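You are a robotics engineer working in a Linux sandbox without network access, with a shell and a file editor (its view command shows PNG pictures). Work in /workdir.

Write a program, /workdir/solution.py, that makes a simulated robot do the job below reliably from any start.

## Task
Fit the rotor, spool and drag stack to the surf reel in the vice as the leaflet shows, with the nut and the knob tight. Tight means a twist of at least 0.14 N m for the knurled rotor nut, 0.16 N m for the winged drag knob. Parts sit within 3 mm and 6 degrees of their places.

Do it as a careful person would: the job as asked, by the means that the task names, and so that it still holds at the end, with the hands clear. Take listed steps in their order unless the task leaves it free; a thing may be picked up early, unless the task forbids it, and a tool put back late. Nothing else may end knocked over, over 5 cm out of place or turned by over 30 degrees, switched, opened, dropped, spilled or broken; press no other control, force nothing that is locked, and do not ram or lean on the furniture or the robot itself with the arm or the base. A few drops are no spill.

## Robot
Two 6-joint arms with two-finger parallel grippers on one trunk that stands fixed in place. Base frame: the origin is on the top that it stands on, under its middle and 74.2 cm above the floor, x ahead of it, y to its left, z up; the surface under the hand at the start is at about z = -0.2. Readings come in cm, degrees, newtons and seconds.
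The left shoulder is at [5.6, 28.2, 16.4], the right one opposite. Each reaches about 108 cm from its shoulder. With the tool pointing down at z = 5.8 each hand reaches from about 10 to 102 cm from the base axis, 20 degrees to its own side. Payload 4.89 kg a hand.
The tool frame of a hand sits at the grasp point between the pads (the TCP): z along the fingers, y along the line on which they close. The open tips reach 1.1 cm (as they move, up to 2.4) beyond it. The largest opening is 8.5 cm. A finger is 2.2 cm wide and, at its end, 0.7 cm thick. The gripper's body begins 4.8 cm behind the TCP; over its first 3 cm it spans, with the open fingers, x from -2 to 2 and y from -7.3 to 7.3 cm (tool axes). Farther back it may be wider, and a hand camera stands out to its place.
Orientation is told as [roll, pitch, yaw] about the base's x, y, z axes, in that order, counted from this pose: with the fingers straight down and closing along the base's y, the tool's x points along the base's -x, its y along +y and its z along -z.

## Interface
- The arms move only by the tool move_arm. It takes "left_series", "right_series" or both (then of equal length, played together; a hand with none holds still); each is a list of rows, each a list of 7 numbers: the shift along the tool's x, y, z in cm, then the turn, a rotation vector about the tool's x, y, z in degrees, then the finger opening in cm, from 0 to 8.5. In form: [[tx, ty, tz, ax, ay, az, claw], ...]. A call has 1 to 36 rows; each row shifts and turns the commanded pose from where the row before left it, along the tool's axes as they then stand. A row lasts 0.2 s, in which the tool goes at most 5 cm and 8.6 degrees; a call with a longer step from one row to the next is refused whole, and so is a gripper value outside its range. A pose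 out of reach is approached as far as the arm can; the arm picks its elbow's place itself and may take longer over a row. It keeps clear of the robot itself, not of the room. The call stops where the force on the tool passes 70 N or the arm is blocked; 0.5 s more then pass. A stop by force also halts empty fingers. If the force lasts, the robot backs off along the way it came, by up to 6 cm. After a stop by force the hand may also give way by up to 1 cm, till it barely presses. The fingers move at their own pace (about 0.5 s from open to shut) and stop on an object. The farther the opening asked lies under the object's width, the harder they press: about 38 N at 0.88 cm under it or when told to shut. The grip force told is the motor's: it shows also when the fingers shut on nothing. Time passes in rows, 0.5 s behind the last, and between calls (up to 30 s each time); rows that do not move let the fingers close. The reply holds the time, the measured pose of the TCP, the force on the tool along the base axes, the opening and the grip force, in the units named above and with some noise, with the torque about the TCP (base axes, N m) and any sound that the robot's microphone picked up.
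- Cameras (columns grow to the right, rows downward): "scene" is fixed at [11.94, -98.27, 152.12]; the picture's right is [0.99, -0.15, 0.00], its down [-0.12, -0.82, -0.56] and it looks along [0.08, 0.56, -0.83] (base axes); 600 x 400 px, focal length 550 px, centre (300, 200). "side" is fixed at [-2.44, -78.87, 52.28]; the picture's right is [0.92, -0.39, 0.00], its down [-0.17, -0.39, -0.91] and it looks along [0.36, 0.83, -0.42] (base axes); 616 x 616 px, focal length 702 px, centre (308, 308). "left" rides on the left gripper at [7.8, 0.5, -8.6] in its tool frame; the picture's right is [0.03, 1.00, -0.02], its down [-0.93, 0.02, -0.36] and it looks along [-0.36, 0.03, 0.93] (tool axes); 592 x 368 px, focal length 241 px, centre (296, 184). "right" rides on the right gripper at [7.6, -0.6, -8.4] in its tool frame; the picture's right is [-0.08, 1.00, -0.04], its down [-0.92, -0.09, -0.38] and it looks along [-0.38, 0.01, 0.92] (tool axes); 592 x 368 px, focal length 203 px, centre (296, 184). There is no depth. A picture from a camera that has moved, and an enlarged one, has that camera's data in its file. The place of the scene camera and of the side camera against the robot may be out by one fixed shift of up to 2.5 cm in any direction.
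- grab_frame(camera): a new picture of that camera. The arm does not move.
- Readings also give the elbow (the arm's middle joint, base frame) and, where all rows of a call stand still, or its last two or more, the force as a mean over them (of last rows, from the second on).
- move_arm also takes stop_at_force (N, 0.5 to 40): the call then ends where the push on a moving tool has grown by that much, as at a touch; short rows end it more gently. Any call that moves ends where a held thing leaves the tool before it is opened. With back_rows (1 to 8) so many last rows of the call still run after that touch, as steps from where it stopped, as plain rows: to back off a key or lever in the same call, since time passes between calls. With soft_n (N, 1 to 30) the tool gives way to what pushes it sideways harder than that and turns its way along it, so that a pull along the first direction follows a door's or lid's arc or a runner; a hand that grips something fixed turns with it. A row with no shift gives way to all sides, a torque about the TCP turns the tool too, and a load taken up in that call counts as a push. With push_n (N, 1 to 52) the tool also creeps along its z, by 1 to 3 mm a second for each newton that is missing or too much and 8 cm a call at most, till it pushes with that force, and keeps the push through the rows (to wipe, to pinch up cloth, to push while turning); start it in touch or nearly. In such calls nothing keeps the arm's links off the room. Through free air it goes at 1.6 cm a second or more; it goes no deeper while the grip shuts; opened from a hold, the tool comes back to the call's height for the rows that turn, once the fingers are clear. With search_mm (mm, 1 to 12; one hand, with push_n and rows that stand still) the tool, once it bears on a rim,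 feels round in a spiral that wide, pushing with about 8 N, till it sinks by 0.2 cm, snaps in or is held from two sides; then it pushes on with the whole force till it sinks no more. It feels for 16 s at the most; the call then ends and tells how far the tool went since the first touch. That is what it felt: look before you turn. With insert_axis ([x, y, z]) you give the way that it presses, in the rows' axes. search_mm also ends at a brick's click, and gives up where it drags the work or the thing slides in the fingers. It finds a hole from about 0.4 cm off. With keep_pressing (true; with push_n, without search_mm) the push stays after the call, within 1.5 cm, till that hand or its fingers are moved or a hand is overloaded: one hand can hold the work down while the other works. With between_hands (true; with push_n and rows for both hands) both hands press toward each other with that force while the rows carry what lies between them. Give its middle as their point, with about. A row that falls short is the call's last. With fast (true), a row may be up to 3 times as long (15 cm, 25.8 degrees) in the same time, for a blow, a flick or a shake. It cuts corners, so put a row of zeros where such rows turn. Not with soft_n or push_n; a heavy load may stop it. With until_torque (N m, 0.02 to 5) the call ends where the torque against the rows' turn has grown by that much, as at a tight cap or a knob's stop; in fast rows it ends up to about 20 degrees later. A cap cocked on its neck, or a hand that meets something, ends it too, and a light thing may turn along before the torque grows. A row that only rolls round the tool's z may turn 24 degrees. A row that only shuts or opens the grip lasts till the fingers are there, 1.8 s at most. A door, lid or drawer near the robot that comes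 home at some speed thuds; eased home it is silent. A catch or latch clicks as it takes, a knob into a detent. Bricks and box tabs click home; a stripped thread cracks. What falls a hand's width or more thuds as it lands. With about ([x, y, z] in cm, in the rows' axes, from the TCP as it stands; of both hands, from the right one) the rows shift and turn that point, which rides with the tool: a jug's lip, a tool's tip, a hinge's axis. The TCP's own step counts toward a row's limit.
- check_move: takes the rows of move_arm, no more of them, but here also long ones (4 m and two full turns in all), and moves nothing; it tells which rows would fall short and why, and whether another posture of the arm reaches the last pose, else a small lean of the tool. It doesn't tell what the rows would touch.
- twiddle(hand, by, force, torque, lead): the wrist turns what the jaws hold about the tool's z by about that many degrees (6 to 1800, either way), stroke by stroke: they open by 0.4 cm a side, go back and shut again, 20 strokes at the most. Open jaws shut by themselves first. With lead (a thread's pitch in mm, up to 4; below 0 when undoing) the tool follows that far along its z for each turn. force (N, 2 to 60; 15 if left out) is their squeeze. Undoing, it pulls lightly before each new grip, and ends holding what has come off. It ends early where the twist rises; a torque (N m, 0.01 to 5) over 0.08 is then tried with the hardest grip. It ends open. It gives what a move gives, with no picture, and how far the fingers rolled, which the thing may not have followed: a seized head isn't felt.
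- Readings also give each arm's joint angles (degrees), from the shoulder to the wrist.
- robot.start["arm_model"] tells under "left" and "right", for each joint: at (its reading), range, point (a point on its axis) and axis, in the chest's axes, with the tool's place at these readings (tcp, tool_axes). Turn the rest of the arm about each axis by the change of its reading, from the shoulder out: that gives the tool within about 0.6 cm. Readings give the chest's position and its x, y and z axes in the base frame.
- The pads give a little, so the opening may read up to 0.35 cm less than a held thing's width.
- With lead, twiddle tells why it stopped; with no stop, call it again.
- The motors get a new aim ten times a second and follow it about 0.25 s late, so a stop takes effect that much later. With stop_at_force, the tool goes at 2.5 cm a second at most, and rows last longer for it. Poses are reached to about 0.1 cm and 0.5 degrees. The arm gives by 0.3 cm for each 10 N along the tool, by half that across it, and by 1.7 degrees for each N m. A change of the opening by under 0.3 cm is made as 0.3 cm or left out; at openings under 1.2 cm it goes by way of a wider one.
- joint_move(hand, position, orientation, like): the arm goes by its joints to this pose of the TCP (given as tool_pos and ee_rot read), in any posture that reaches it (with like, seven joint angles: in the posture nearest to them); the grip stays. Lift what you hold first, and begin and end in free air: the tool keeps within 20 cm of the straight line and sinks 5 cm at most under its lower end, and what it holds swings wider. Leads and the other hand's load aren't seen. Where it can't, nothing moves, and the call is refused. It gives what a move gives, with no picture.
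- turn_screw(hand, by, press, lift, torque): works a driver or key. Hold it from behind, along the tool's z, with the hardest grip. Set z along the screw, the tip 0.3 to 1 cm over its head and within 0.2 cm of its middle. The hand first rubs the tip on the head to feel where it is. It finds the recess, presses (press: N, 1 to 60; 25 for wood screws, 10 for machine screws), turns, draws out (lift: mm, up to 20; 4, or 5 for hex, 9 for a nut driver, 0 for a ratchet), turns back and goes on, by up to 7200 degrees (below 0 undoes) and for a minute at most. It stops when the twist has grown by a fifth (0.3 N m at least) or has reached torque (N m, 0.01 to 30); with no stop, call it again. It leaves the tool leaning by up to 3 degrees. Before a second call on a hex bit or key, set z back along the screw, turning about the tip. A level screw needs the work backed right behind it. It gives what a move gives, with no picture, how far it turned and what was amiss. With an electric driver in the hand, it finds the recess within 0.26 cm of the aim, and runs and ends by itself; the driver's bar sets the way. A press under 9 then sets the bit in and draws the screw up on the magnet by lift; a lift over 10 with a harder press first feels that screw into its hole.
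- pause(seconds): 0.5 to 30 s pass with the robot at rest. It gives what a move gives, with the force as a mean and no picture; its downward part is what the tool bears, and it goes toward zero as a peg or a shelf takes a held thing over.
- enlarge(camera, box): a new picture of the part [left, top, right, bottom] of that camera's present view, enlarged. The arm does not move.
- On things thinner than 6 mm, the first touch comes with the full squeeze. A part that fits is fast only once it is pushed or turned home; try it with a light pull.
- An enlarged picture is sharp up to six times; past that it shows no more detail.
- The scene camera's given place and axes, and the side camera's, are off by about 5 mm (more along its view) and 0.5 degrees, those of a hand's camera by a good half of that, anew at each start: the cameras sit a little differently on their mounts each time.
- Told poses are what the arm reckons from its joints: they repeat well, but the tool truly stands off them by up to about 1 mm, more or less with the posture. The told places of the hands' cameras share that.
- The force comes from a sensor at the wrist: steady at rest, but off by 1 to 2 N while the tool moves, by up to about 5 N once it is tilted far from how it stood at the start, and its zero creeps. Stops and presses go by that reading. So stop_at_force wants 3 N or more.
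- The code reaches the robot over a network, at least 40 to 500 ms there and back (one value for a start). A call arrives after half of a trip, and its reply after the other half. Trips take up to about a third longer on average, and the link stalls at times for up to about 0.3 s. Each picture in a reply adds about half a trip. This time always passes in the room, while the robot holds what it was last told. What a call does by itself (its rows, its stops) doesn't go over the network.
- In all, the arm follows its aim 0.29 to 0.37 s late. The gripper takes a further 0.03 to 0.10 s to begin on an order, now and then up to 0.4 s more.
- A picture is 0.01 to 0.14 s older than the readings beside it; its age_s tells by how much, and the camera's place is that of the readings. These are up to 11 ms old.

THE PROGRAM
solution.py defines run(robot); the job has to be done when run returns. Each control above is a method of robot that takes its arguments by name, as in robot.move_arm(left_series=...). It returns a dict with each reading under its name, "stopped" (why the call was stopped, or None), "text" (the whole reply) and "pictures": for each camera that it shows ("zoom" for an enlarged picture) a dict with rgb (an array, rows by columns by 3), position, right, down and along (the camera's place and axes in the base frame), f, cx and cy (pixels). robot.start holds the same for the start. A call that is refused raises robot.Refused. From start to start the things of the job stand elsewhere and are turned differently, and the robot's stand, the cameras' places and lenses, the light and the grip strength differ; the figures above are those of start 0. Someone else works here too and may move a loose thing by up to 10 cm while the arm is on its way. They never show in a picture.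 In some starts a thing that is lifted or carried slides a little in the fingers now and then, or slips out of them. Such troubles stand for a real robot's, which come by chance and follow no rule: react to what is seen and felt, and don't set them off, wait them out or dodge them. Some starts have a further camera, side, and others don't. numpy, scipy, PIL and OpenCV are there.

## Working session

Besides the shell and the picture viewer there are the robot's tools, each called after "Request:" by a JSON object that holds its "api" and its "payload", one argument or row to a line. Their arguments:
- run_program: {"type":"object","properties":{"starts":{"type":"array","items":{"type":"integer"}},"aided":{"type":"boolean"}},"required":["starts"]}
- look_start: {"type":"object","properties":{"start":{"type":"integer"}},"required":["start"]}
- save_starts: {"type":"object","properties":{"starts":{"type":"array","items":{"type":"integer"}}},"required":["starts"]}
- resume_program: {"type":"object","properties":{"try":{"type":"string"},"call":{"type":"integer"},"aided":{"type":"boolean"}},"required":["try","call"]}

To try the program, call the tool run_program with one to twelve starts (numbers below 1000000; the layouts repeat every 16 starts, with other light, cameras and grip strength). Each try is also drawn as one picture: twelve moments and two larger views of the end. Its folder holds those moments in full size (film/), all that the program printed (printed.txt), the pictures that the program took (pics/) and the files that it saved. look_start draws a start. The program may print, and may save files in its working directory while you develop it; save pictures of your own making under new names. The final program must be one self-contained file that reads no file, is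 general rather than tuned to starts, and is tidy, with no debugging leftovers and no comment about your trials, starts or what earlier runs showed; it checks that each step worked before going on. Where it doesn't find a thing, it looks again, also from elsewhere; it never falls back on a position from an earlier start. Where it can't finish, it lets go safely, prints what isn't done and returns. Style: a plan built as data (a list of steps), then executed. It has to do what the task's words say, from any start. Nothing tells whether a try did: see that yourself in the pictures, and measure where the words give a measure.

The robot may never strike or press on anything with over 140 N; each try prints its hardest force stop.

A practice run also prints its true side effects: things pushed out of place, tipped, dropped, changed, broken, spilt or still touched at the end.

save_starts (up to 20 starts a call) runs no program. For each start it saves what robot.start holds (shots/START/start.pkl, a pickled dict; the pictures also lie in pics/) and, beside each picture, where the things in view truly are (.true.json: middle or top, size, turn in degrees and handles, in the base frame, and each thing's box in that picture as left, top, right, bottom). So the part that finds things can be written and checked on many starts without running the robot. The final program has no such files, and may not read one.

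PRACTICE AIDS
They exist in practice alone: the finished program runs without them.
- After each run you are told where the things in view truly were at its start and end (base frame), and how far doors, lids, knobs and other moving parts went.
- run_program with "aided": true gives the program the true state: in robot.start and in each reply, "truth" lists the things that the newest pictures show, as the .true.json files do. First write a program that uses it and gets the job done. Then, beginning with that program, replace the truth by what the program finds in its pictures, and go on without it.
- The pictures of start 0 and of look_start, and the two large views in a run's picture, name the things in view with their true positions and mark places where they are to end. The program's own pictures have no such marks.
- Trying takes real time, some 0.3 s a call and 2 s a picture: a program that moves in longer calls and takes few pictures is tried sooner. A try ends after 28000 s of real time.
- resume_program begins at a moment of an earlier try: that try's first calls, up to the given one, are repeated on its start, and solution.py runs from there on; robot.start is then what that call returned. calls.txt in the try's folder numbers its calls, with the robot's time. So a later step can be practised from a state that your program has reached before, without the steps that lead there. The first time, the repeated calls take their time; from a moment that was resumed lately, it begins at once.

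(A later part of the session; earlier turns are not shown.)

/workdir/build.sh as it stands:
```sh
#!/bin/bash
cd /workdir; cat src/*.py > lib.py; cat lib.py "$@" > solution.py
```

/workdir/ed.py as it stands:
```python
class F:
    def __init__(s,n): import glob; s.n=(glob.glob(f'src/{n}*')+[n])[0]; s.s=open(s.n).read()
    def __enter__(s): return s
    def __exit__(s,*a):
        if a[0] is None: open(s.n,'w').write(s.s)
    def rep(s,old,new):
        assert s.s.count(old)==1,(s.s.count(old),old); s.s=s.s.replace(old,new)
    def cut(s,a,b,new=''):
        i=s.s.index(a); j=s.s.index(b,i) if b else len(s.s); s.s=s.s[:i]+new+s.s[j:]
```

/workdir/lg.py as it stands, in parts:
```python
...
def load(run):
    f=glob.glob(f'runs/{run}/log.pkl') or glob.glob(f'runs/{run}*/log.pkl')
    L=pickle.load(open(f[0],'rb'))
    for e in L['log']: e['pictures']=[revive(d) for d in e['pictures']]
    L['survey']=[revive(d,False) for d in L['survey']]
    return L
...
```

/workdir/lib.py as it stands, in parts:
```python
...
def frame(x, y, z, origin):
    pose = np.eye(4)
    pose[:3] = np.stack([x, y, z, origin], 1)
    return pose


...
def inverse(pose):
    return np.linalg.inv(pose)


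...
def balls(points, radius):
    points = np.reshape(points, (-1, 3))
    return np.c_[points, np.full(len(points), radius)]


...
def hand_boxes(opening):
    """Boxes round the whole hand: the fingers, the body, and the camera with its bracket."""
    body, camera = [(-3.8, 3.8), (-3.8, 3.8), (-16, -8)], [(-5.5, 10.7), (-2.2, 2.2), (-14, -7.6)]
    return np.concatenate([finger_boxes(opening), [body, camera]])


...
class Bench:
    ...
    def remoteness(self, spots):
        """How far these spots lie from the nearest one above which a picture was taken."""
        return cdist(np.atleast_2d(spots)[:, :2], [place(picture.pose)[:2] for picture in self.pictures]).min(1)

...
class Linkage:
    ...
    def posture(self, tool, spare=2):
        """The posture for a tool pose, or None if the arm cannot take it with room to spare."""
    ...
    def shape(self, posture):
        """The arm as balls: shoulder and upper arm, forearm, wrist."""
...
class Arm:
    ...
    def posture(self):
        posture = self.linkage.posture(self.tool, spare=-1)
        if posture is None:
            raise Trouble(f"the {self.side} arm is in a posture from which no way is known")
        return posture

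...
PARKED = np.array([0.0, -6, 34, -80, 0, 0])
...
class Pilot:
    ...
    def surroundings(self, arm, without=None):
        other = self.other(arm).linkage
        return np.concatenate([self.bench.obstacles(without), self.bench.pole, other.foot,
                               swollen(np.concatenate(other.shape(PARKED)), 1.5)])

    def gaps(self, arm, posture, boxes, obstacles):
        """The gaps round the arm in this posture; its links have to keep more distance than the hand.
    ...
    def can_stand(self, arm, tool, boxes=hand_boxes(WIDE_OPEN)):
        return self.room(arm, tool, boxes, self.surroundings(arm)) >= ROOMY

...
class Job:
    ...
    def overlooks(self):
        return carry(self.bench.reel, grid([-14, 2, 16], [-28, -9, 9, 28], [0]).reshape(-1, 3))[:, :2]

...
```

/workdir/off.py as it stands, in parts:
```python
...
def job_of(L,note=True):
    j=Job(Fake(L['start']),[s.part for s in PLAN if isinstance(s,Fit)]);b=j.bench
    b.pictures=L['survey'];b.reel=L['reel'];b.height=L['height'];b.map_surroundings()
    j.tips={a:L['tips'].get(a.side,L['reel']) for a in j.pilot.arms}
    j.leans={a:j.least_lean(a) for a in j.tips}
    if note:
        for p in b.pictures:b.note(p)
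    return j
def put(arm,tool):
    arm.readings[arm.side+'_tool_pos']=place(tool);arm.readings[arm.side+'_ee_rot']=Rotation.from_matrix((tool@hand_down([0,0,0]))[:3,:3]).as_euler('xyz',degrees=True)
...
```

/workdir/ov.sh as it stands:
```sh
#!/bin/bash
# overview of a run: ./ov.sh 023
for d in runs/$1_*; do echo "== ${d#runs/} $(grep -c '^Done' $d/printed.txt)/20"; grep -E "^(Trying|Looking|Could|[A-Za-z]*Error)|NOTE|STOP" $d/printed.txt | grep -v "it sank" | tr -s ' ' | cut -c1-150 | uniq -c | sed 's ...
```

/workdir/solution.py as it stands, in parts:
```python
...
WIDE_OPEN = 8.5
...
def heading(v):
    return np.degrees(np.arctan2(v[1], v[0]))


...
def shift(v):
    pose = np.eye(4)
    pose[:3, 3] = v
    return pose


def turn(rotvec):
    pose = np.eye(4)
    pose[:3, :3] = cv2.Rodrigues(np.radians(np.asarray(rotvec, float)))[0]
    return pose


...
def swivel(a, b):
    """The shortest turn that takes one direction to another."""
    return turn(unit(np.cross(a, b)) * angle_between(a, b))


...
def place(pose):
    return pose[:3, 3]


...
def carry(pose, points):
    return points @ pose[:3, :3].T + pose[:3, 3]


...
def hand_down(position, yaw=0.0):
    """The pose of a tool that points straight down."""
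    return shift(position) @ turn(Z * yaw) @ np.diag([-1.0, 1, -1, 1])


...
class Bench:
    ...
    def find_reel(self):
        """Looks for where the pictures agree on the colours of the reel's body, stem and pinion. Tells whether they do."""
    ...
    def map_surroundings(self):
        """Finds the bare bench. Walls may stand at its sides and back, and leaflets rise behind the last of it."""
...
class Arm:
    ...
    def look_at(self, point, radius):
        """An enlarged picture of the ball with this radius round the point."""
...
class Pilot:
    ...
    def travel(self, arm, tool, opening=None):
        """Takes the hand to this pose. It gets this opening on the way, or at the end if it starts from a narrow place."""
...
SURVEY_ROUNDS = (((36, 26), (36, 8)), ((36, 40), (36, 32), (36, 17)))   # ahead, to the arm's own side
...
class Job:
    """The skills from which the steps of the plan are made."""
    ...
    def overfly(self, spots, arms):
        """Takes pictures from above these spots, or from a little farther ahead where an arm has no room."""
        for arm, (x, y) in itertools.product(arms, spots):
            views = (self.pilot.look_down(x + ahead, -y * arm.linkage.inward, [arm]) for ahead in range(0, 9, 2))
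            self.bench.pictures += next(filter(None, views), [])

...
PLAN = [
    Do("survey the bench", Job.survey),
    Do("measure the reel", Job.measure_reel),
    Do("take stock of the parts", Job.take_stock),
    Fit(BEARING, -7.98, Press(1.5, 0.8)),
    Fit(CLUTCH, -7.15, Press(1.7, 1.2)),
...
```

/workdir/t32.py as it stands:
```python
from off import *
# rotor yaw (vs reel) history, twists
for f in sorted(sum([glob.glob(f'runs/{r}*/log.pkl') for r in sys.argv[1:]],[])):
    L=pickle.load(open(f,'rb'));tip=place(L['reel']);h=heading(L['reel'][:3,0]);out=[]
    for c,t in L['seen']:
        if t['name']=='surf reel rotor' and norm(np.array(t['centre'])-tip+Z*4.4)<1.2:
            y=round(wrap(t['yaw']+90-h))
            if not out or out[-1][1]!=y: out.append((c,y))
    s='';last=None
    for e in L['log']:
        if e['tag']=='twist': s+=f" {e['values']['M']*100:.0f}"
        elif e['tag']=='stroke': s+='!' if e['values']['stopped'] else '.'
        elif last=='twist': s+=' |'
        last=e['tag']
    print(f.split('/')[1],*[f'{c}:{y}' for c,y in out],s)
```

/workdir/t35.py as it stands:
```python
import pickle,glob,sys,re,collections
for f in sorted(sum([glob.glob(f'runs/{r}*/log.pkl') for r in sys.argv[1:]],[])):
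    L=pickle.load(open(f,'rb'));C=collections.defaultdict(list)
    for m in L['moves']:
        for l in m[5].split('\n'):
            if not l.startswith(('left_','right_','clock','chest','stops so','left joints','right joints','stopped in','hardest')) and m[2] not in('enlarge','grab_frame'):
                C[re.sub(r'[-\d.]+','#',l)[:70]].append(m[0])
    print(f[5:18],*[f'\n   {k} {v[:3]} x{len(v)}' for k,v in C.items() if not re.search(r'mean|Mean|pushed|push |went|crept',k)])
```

View /workdir/m.png

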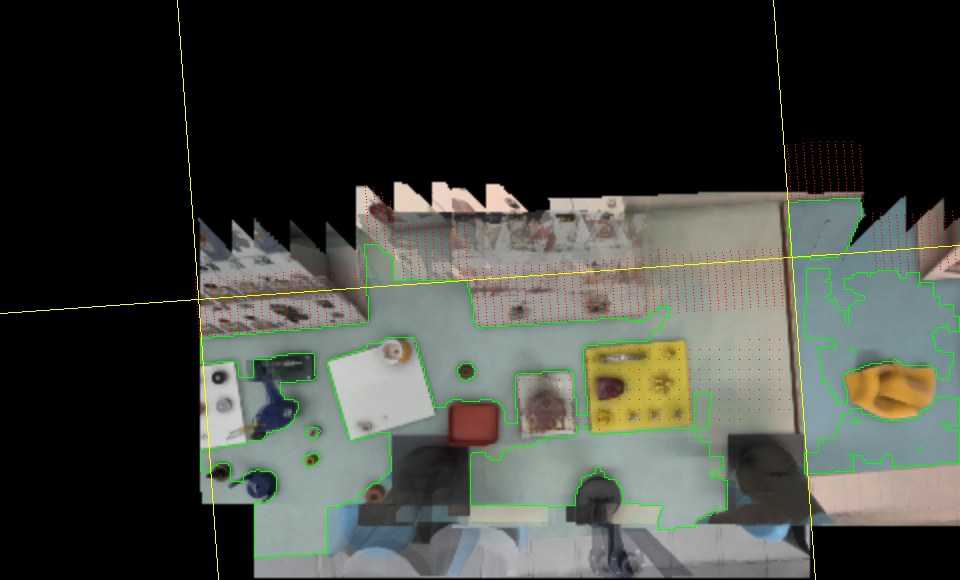

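```bash
cd /workdir && cat > t67.py <<'E'
from off import *
L=load('064_start6010');j=job_of(L,False);b=j.bench;P=j.pilot;arm=P.arms[0]
tool=[m for m in L['moves'] if m[0]==39][0][4];put(arm,tool);put(P.arms[1],P.arms[1].linkage.tool(PARKED))
o=P.surroundings(arm)
print(arm.posture,P.gaps(arm,arm.posture,hand_boxes(8.5),o))
for s,d in zip(j.overlooks(),b.remoteness(j.overlooks())):
    t=frame(np.cross(Z, X), X, -Z, np.array([*s, 48.0])) @ inverse(arm.mount);p=arm.linkage.posture(t)
    print(s,d.round(),p,P.gaps(arm,p,hand_boxes(8.5),o))
    if d>22 and P.can_stand(arm,t):
        for q in np.linspace(arm.posture,p,7): print('     ',q,P.gaps(arm,q,hand_boxes(8.5),o))
E
python t67.py
```

```text
[ -4.24 -26.02 103.62  30.31  -4.32   0.14] [6.81 4.   4.   4.   4.   3.  ]
[10.24 45.59] 21.0 [ 54.51 -46.14 112.6   20.55  22.87  53.73] [6.81 4.   1.8  4.   1.38 3.  ]
[ 8.91 64.55] 37.0 [ 79.1  -31.73 111.5    8.72  29.21  80.25] [6.81 4.   2.41 4.   4.   3.  ]
      [ -4.24 -26.02 103.62  30.31  -4.32   0.14] [6.81 4.   4.   4.   4.   3.  ]
      [  9.65 -26.98 104.93  26.71   1.27  13.49] [6.81 4.   4.   4.   2.24 3.  ]
      [ 23.54 -27.93 106.25  23.11   6.86  26.84] [6.81 4.   4.   4.   0.7  3.  ]
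      [ 37.43 -28.88 107.56  19.52  12.44  40.19] [6.81 4.   4.   4.   1.11 3.  ]
      [ 51.32 -29.83 108.87  15.92  18.03  53.54] [6.81 4.   3.37 4.   3.27 3.  ]
      [ 65.21 -30.78 110.18  12.32  23.62  66.9 ] [6.81 4.   2.17 4.   4.   3.  ]
      [ 79.1  -31.73 111.5    8.72  29.21  80.25] [6.81 4.   2.41 4.   4.   3.  ]
[ 7.66 82.5 ] 51.0 [85.27 -9.27 98.44  5.24 29.96 87.3 ] [6.81 4.   3.36 4.   4.   3.  ]
      [ -4.24 -26.02 103.62  30.31  -4.32   0.14] [6.81 4.   4.   4.   4.   3.  ]
      [ 10.68 -23.23 102.76  26.13   1.39  14.66] [6.81 4.   4.   4.   2.07 3.  ]
      [ 25.6  -20.44 101.9   21.95   7.11  29.19] [6.81 4.   4.   4.   0.63 3.  ]
      [ 40.52 -17.65 101.03  17.78  12.82  43.72] [6.81 4.   4.   4.   1.47 3.  ]
      [ 55.43 -14.86 100.17  13.6   18.53  58.24] [6.81 4.   3.21 4.   4.   3.  ]
      [ 70.35 -12.06  99.31   9.42  24.25  72.77] [6.81 4.   2.38 4.   4.   3.  ]
      [85.27 -9.27 98.44  5.24 29.96 87.3 ] [6.81 4.   3.36 4.   4.   3.  ]
[  6.33 101.46] 68.0 [87.99 15.51 72.62  3.67 30.17 90.42] [  6.81   4.     3.85   4.     4.   -12.32]
[26.2  46.71] 12.0 [ 30.47 -19.79 100.6   27.74  12.9   30.7 ] [6.81 4.   3.94 4.   0.65 3.  ]
[24.87 65.66] 28.0 [ 54.12 -11.97  96.76  20.7   22.73  53.34] [6.81 4.   2.42 4.   3.84 3.  ]
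      [ -4.24 -26.02 103.62  30.31  -4.32   0.14] [6.81 4.   4.   4.   4.   3.  ]
      [  5.48 -23.68 102.48  28.71   0.19   9.  ] [6.81 4.   4.   4.   2.99 3.  ]
      [ 15.21 -21.34 101.34  27.11   4.7   17.87] [6.81 4.   4.   4.   1.42 3.  ]
      [ 24.94 -18.99 100.19  25.51   9.21  26.74] [6.81 4.   4.   4.   0.65 3.  ]
      [ 34.67 -16.65  99.05  23.9   13.72  35.61] [6.81 4.   4.   4.   0.87 3.  ]
      [ 44.4  -14.31  97.91  22.3   18.23  44.48] [6.81 4.   3.25 4.   2.02 3.  ]
      [ 54.12 -11.97  96.76  20.7   22.73  53.34] [6.81 4.   2.42 4.   3.84 3.  ]
[23.62 83.62] 45.0 [66.65  3.93 83.41 15.2  26.61 66.46] [6.81 4.   1.58 4.   4.   3.  ]
[ 22.29 102.57] 64.0 [73.99 26.29 55.67 11.48 28.31 74.51] [  6.81   4.     1.86   4.     4.   -12.32]
[40.16 47.68] 9.0 [22.84  0.21 84.   29.05  9.26 23.86] [ 6.81  4.    4.    4.    0.73 -7.66]
[38.84 66.64] 27.0 [41.99  5.99 78.84 24.87 18.02 41.41] [ 6.81  4.    3.24  4.    1.66 -7.66]
[37.58 84.59] 45.0 [54.86 19.15 63.61 20.41 22.99 54.09] [ 6.81  4.    2.36  4.    4.   -7.66]
[ 36.26 103.55] 64.0 [63.84 44.01 25.26 16.54 25.84 63.44] [  6.81   4.     1.65   4.     4.   -12.32]
```

```bash
cd /workdir && grep -n "^ROOMY\|^AMPLE\|^TOUCH" src/*.py; cat >> t67.py <<'E'
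q=np.array([24.94,-18.99,100.19,25.51,9.21,26.74]);links=np.concatenate(arm.linkage.shape(q))
D=cdist(links[:,:3],o[:,:3])-links[:,3:]-o[:,3];i,k=np.unravel_index(D.argmin(),D.shape);print(links[i],o[k],D.min())
E
python t67.py | tail -1; grep -n "def is_bare" -A8 src/*.py
```

```text
src/a_geometry.py:20:AMPLE = 4.0   # a gap beyond which more room is of no use
src/a_geometry.py:21:ROOMY = 2.2   # the gap that a hand keeps while it moves fast
src/a_geometry.py:22:TOUCH = 4.5   # the force (N) at which a careful move stops
[12.17 28.64 16.41  6.6 ] [17.5 20.  15.   2. ] 1.6485512070757995
src/c_vision.py:112:def is_bare(colours):
src/c_vision.py-113-    """Where the colours are those of the bare bench, lit or shaded."""
src/c_vision.py-114-    red, green, blue = np.moveaxis(np.log((colours + 1) / BENCH_COLOUR), -1, 0)
src/c_vision.py-115-    return (np.abs(green - red - 0.02) < 0.065) & (np.abs(green - blue) < 0.07) & (np.abs(green + 0.15) < 0.55)
src/c_vision.py-116-
src/c_vision.py-117-
src/c_vision.py-118-def edge_field(colours, faint):
src/c_vision.py-119-    """Thin edges of a picture as (cos, sin) of twice their normal's angle, up to 1 long."""
src/c_vision.py-120-    smooth = cv2.GaussianBlur(np.log(colours + 20), (0, 0), 1.0)
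```

```bash
cd /workdir && python - <<'E'
from ed import F
with F('d') as f:
    f.rep("balls(piles, 2)","balls(piles, 1)")
E
./build.sh x_trace.py
```

```text
(no output)
```

Request:
{"api": "run_program", "payload": {
  "starts": [6010],
  "aided": true
}}

```text
start 6010: the program ran to its end; ended at 1464 s after 702 calls; force stops 0; side effects: none; picture: runs/065_start6010/film.png
truly, at the start (base frame, cm): pinion bearing middle [18.2, 57.1, 1.0], turned 178.0 degrees; roller clutch middle [17.0, 70.4, 0.6], turned 17.0 degrees; clutch hood middle [1.7, 55.2, 0.8], turned -29.0 degrees; surf reel rotor middle [4.6, 82.8, 2.7], turned -131.0 degrees; click wheel middle [30.6, 82.7, 0.2], turned -83.0 degrees; surf reel spool middle [36.9, 49.4, 2.8], turned 96.0 degrees; carbon drag disc middle [21.6, 105.5, 1.5], turned 107.0 degrees; steel drag disc middle [23.6, 92.3, 1.5], turned 80.0 degrees; carbon drag disc middle [30.5, 93.3, 1.5], turned 93.0 degrees; bronze drag disc middle [22.6, 98.9, 1.5], turned -76.0 degrees; carbon drag disc middle [29.6, 99.9, 1.5], turned 121.0 degrees; pressure plate middle [28.5, 106.6, 1.7], turned 89.0 degrees; knurled rotor nut middle [10.0, 71.1, 0.5], turned 109.0 degrees; winged drag knob middle [6.7, 93.8, 1.0], turned -92.0 degrees; leaflet middle [54.2, 9.9, 13.1], turned -86.0 degrees; twin knob handle middle [35.1, -5.5, 2.9], turned -86.0 degrees
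truly, at the end (base frame, cm): pinion bearing middle [22.1, 74.8, 8.8], turned -106.0 degrees; roller clutch middle [22.1, 74.8, 10.0], turned 24.0 degrees; clutch hood middle [22.1, 74.7, 9.8], turned -29.0 degrees; surf reel rotor middle [22.9, 74.8, 12.0], turned -88.0 degrees; click wheel middle [22.1, 74.7, 13.0], turned -66.0 degrees; surf reel spool middle [22.1, 74.8, 13.5], turned -74.0 degrees; carbon drag disc middle [22.1, 74.8, 14.2], turned 138.0 degrees; steel drag disc middle [22.2, 74.8, 14.0], turned 115.0 degrees; carbon drag disc middle [22.1, 74.8, 13.9], turned 160.0 degrees; bronze drag disc middle [22.2, 74.7, 14.3], turned -73.0 degrees; carbon drag disc middle [22.1, 74.8, 14.5], turned 128.0 degrees; pressure plate middle [22.1, 74.8, 14.9], turned 64.0 degrees; knurled rotor nut middle [22.1, 74.8, 11.9], turned 63.0 degrees; winged drag knob middle [22.1, 74.8, 16.4], turned -79.0 degrees
```

```bash
cd /workdir; cp -r src old/src_065; ./ov.sh 065 | cut -c1-200; python t32.py 065; python t35.py 065 | grep -v "head pan"; tail -3 runs/065_start6010/printed.txt | cut -c1-100; cat mkfinal.py
```

```text
== 065_start6010 20/20
Looking again: the roller clutch has been moved.
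065_start6010 192:1 311:-43 342:-2 ............! 14 16 16 20 22 |! 21 24 |............! 21 26 |
065_start6010 
Done: take the hands away.
real 1099 s, cpu 110 s
                                                                                                    
# builds the final solution.py from src (no tracing)
import glob,re
s=''.join(open(f).read() for f in sorted(glob.glob('src/*.py')))
s=s.replace('\n    def trace(self, *a, **k):\n        pass\n','')
s=re.sub(r'\n *self\.trace\(.*','',s)
assert 'trace' not in s
open('solution.py','w').write(s)
print(len(s.split('\n')),'lines; longest',max(map(len,s.split('\n'))))
```

View /workdir/runs/065_start6010/film.png

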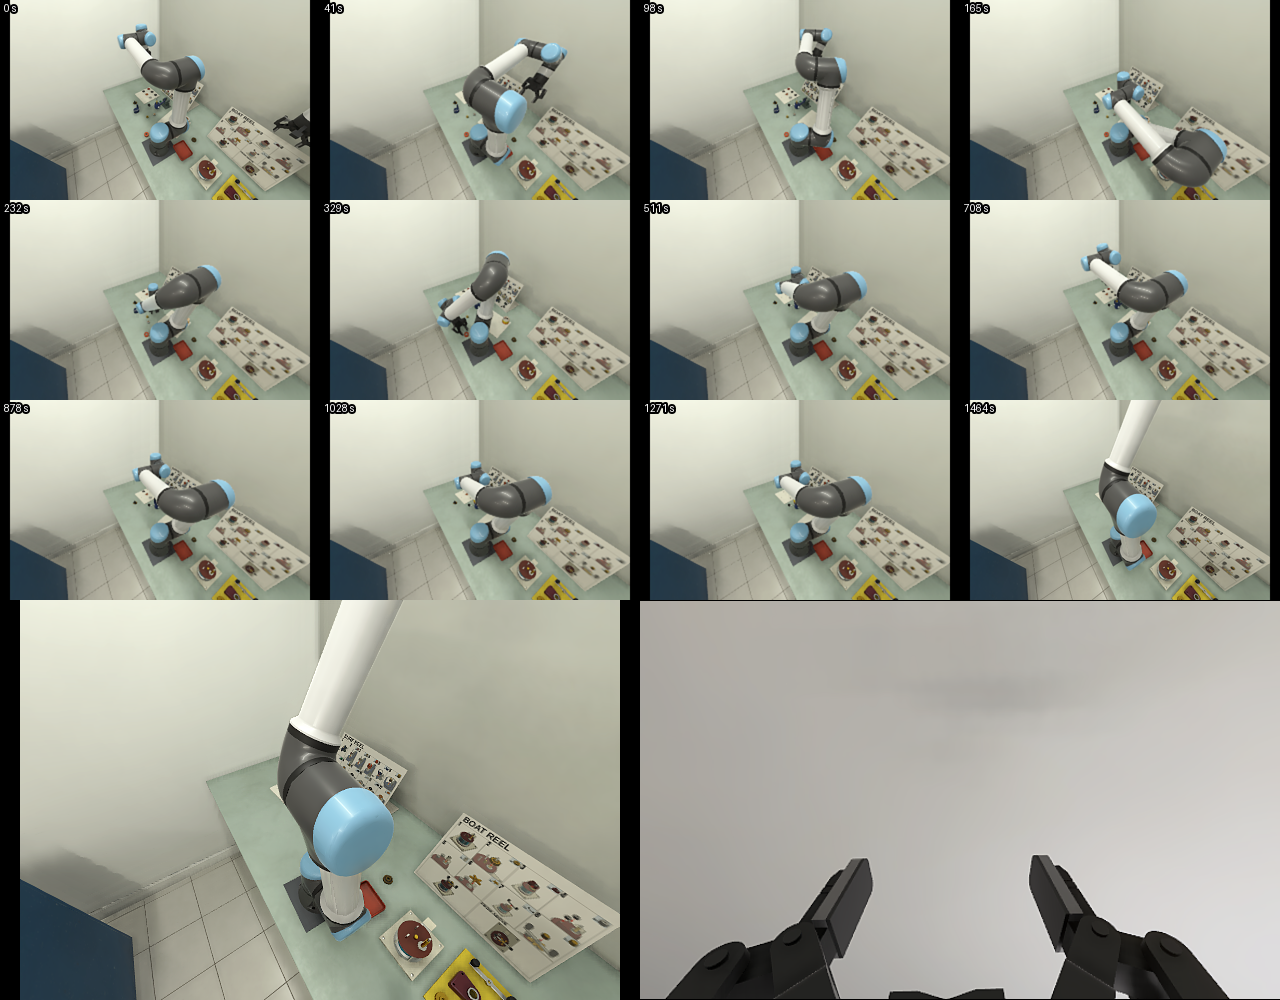

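```bash
cd /workdir && ./build.sh; python mkfinal.py; python -m pyflakes solution.py 2>&1 | head; cat src/a_geometry.py | head -40; sed -n 110,245p src/e_arm.py
```

```text
2216 lines; longest 128
python3.13: No module named pyflakes
"""Assembles the surf reel in the vice in the order of its leaflet.

Lengths are in cm, angles in degrees, poses are 4 x 4 matrices in the base frame.
A part's own frame has its origin in the middle of its foot and z along its bore.
"""
import contextlib
import itertools
from dataclasses import dataclass, field, replace
from functools import cache, cached_property

import cv2
import numpy as np
from scipy import ndimage
from scipy.optimize import least_squares
from scipy.spatial.distance import cdist
from scipy.spatial.transform import Rotation

X, Y, Z = np.eye(3)
WIDE_OPEN = 8.5
AMPLE = 4.0   # a gap beyond which more room is of no use
ROOMY = 2.2   # the gap that a hand keeps while it moves fast
TOUCH = 4.5   # the force (N) at which a careful move stops


class Trouble(Exception):
    """A step did not work out as it should."""


class Lost(Trouble):
    """A part is not where it was, or not in the fingers."""


# ---------------------------------------------------------------- geometry

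def norm(v):
    return np.linalg.norm(v, axis=-1)


def unit(v):
    return v / (np.linalg.norm(v, axis=-1, keepdims=True) + 1e-12)
            raise Trouble(f"the {self.side} arm is in a posture from which no way is known")
        return posture

    @property
    def mount(self):
        """The camera's pose in the tool's frame."""
        return inverse(self.lens.tool) @ self.lens.pose

    @property
    def opening(self):
        return self.readings[self.side + "_grip_width"]

    @property
    def squeeze(self):
        return self.readings[self.side + "_grasp_force"]

    @property
    def force(self):
        return np.array(self.readings[self.side + "_force"])

    @property
    def moment(self):
        return np.array(self.readings[self.side + "_moment"])

    def boxes(self):
        """Boxes round the hand and what it holds."""
        if self.load is None:
            return hand_boxes(max(self.opening, self.claw))
        part, held = self.load
        return np.concatenate([hand_boxes(self.opening), [bounds_of(moved(held, part.body))]])

    def sees_past_itself(self, tool, target):
        """Whether, with the tool at this pose, the arm's own links leave the camera a view of the target."""
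        links = np.concatenate(self.linkage.shape(self.linkage.posture(tool)))
        return gap_between(rod(place(tool @ self.mount), target, 1.5), links) > 0

    def call(self, control, **arguments):
        try:
            reply = getattr(self.robot, control)(**arguments)
        except self.robot.Refused as refusal:
            raise Trouble(f"{control} was refused: {refusal}") from refusal
        self.readings.update(reply)
        return reply

    def rows(self, poses):
        steps = [inverse(a) @ b for a, b in itertools.pairwise([self.tool, *poses])]
        return [[*map(float, place(step)), *map(float, rotvec_of(step)), float(self.claw)] for step in steps]

    def play(self, poses, **options):
        """Moves through the poses, one a row. Returns why the move was stopped, or None.

        A block by nothing in particular, told only when all rows have been played, does not count as a stop.
        """
        for rows in itertools.batched(self.rows(poses), 36):
            stopped = self.call("move_arm", **{self.side + "_series": list(rows)}, **options)["stopped"]
            if stopped and "left the tool" in stopped:
                self.load = None
                raise Lost("a part slipped out of the fingers")
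            if stopped and f"row {len(rows)} ({self.side} hand): the arm was blocked;" not in stopped:
                return stopped
        return None

    def line(self, goal, pace, spin=7.0):
        """Poses on the straight way to the goal, at most a pace apart."""
        start = self.tool
        way, twist = place(goal) - place(start), rotvec_of(inverse(start) @ goal)
        count = int(max(1, np.ceil(norm(way) / pace), np.ceil(norm(twist) / spin)))
        return [shift(way * t) @ start @ turn(twist * t) for t in np.arange(1, count + 1) / count]

    def roll(self, degrees):
        """Poses on a turn about the tool's own axis."""
        return [self.tool @ turn(Z * part) for part in np.linspace(0, degrees, int(abs(degrees) / 21) + 2)[1:]]

    def follow(self, poses):
        """Moves through free air, comes to rest and checks that the hand has arrived."""
        behind = [self.tool] * 3 + poses
        stopped = self.play([*poses, poses[-1]], **({"stop_at_force": 15} if self.wary else {}))
        self.wary = 10 if stopped else max(self.wary - 1, 0)
        if stopped and "something outside" in stopped:
            self.play(self.line(behind[np.argmin([norm(place(pose) - place(self.tool)) for pose in poses])], 1.5))
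        miss = inverse(self.tool) @ poses[-1]
        if stopped or norm(place(miss)) > 0.8 or norm(rotvec_of(miss)) > 3:
            raise Trouble(f"the {self.side} hand did not get there: {stopped or 'it fell short'}")

    def glide(self, goal, pace=3.0):
        self.follow(self.line(goal, pace))

    def settle(self, goal):
        """Takes out the small error that a longer move leaves."""
        for _ in range(3):
            miss = inverse(self.tool) @ goal
            if norm(place(miss)) < 0.025 and norm(rotvec_of(miss)) < 0.25:
                return
            self.glide(goal, 1.5)

    def feel(self, goal, force, pace=0.15):
        """Moves slowly towards the goal. Tells whether it met this force on the way."""
        return self.play(self.line(goal, pace), stop_at_force=force) is not None

    def bear(self, poses, force, **options):
        """Moves through the poses while pushing straight down with this force."""
        return self.play(poses, push_n=force, insert_axis=(-self.tool[2, :3]).tolist(), **options)

    def grip(self, opening):
        self.claw = float(np.clip(opening, 0, WIDE_OPEN))
        self.play([self.tool] * 2)

    def release(self, opening):
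        self.load = None
        self.grip(opening)

    def rest(self, seconds=0.5):
        self.call("pause", seconds=seconds)

    def look(self, box=None):
        if box is None:
            raw = self.call("grab_frame", camera=self.side)["pictures"][self.side]
        else:
            raw = self.call("enlarge", camera=self.side, box=[int(round(v)) for v in box])["pictures"]["zoom"]
        return Picture(raw, self.camera, self.tool, self.opening)

    def look_at(self, point, radius):
        """An enlarged picture of the ball with this radius round the point."""
        as_at_start = carry(self.lens.tool @ inverse(self.tool), point)
        distance = norm(as_at_start - place(self.lens.pose))
        size = self.lens.size
        half = size * np.clip(radius * self.lens.f / distance / size[1], 1 / 12, 1 / 2)
        middle = np.clip(self.lens.project(as_at_start), half, size - half)
        return self.look([*(middle - half), *(middle + half)])
```

```bash
cd /workdir && grep -n "#" solution.py | grep -v "# ---" | sed 's/^\([0-9]*\):.*# /\1 /' | cut -c1-140; python - <<'E'
import ast,re,collections
s=open('solution.py').read();t=ast.parse(s)
names=[n.name for n in ast.walk(t) if isinstance(n,(ast.FunctionDef,ast.ClassDef))]+[x.id for n in t.body if isinstance(n,ast.Assign) for tt in n.targets for x in ast.walk(tt) if isinstance(x,ast.Name)]+[a.asname or a.name for n in t.body if isinstance(n,(ast.Import,ast.ImportFrom)) for a in n.names]
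print('unused:',[n for n in set(names) if len(re.findall(r'\b'+n+r'\b',s))<2])
for f in ast.walk(t):
    if isinstance(f,ast.FunctionDef):
        st={x.id for x in ast.walk(f) if isinstance(x,ast.Name) and isinstance(x.ctx,ast.Store)}|{a.arg for a in f.args.args}
        ld={x.id for x in ast.walk(f) if isinstance(x,ast.Name) and isinstance(x.ctx,ast.Load)}
        if st-ld-{'_','self'}: print(f.name,st-ld-{'_','self'})
print(re.findall(r'truth|open\(|pickle|aided|time\.',s))
E
```

```text
20 a gap beyond which more room is of no use
21 the gap that a hand keeps while it moves fast
22 the force (N) at which a careful move stops
202 1 if it is seen only from the part's top end, -1 if only from its foot
321 how low the corners of slanting pads may come
322 how far towards those corners the hold may be
358 the turns about its bore in which it looks different
359 further bands on it or round it, which tell it from things of like look
360 how well outline and colours together have to match
361 the frame of edges and bands in this one
362 the turn of the hand, either way, after which it comes to rest nearer to upright
457 How the parts look and are held when they have fallen over.
485 The reel's frame has its origin at the tip of the shaft and x towards the vice.
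491 colour, x, z
493 body
494 stem, foot
495 axle
496 crank
497 its knob
498 plate, bolts
499 jaws
500 screw
506 by how much a picture is shrunk for a wide search
830 the thickness of a parts board, and the height of the posts on it
833 the height of boards, posts and trays
834 what lies farther from the reel belongs to another job, and may be as tall as the reel
838 the back of the pole, the sides of the arms
854 till more is known: right behind, and askew
1088 the part in the fingers and its pose in the tool's frame
1089 for how many more moves it feels its way, after it has run into something
1422 how often a part is gone for
1423 the cost at which a grasp is not worth trying
1424 by how much the fingers open wider than a part
1425 how far down the shaft the fingertips get before the palm meets its tip
1428 ahead, to the arm's own side
1431 yaw, tilt, distance
1447 the tool's pose in the part's frame
1449 for a part that has to be laid down again: how the hand turns before that
1467 the reel's frame as each arm has measured it
1468 by how much each hand has to lean to have room at the shaft
1469 how each fitted part is turned against the reel
2152 its turn against the reel, if that matters
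2168 the step that fitted the part under it, if that one has to keep its turn
2208 whatever has gone wrong, the hands have to let go and leave
unused: []
tool {'floor'}
[]
```

```bash
cd /workdir; ls runs | sed 's/_start.*//' | uniq -c | head -14 | tr '\n' ' '; ls runs | head -24 | tr '\n' ' '
```

```text
      1 003       1 004       1 005       1 006       1 007       1 008       1 009       1 010       1 011       1 012       1 013       1 014       1 015       4 016 003_start4 004_start4 005_start4 006_start4 007_start2 008_start4 009_start4 010_start4 011_start4 012_start4 013_start4 014_start4 015_start4 016_start0 016_start1 016_start5 016_start9 017_start10 017_start12 017_start13 017_start14 017_start15 017_start2 017_start25 
```

```bash
cd /workdir && cp solution.py old/final_066.py && cat > x19.py <<'E'


# probe: photograph the leaflet
def run(robot):
    job = Job(robot, [step.part for step in PLAN if isinstance(step, Fit)])
    job.overfly(SURVEY_ROUNDS[0], job.pilot.arms); job.bench.find_reel(); job.bench.map_surroundings()
    target = carry(job.bench.reel, [30, 0, -3])
    for slant, distance, arm in itertools.product((52, 45, 38), (30, 36), job.pilot.arms[::-1]):
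        sight = job.bench.reel[:3, :3] @ carry(turn(Y * -slant), -Z)
        upright = hand_down([0, 0, 0], heading(sight)); aim = carry(upright, Z * distance - place(arm.mount))
        tool = shift(target) @ swivel(aim, sight) @ upright @ shift(-Z * distance)
        if job.pilot.can_stand(arm, tool):
            job.pilot.travel(arm, tool, WIDE_OPEN)
            cv2.imwrite("leaflet.png", arm.look_at(target, 17).rgb[..., ::-1]); return
E
./build.sh x19.py
```

```text
(no output)
```

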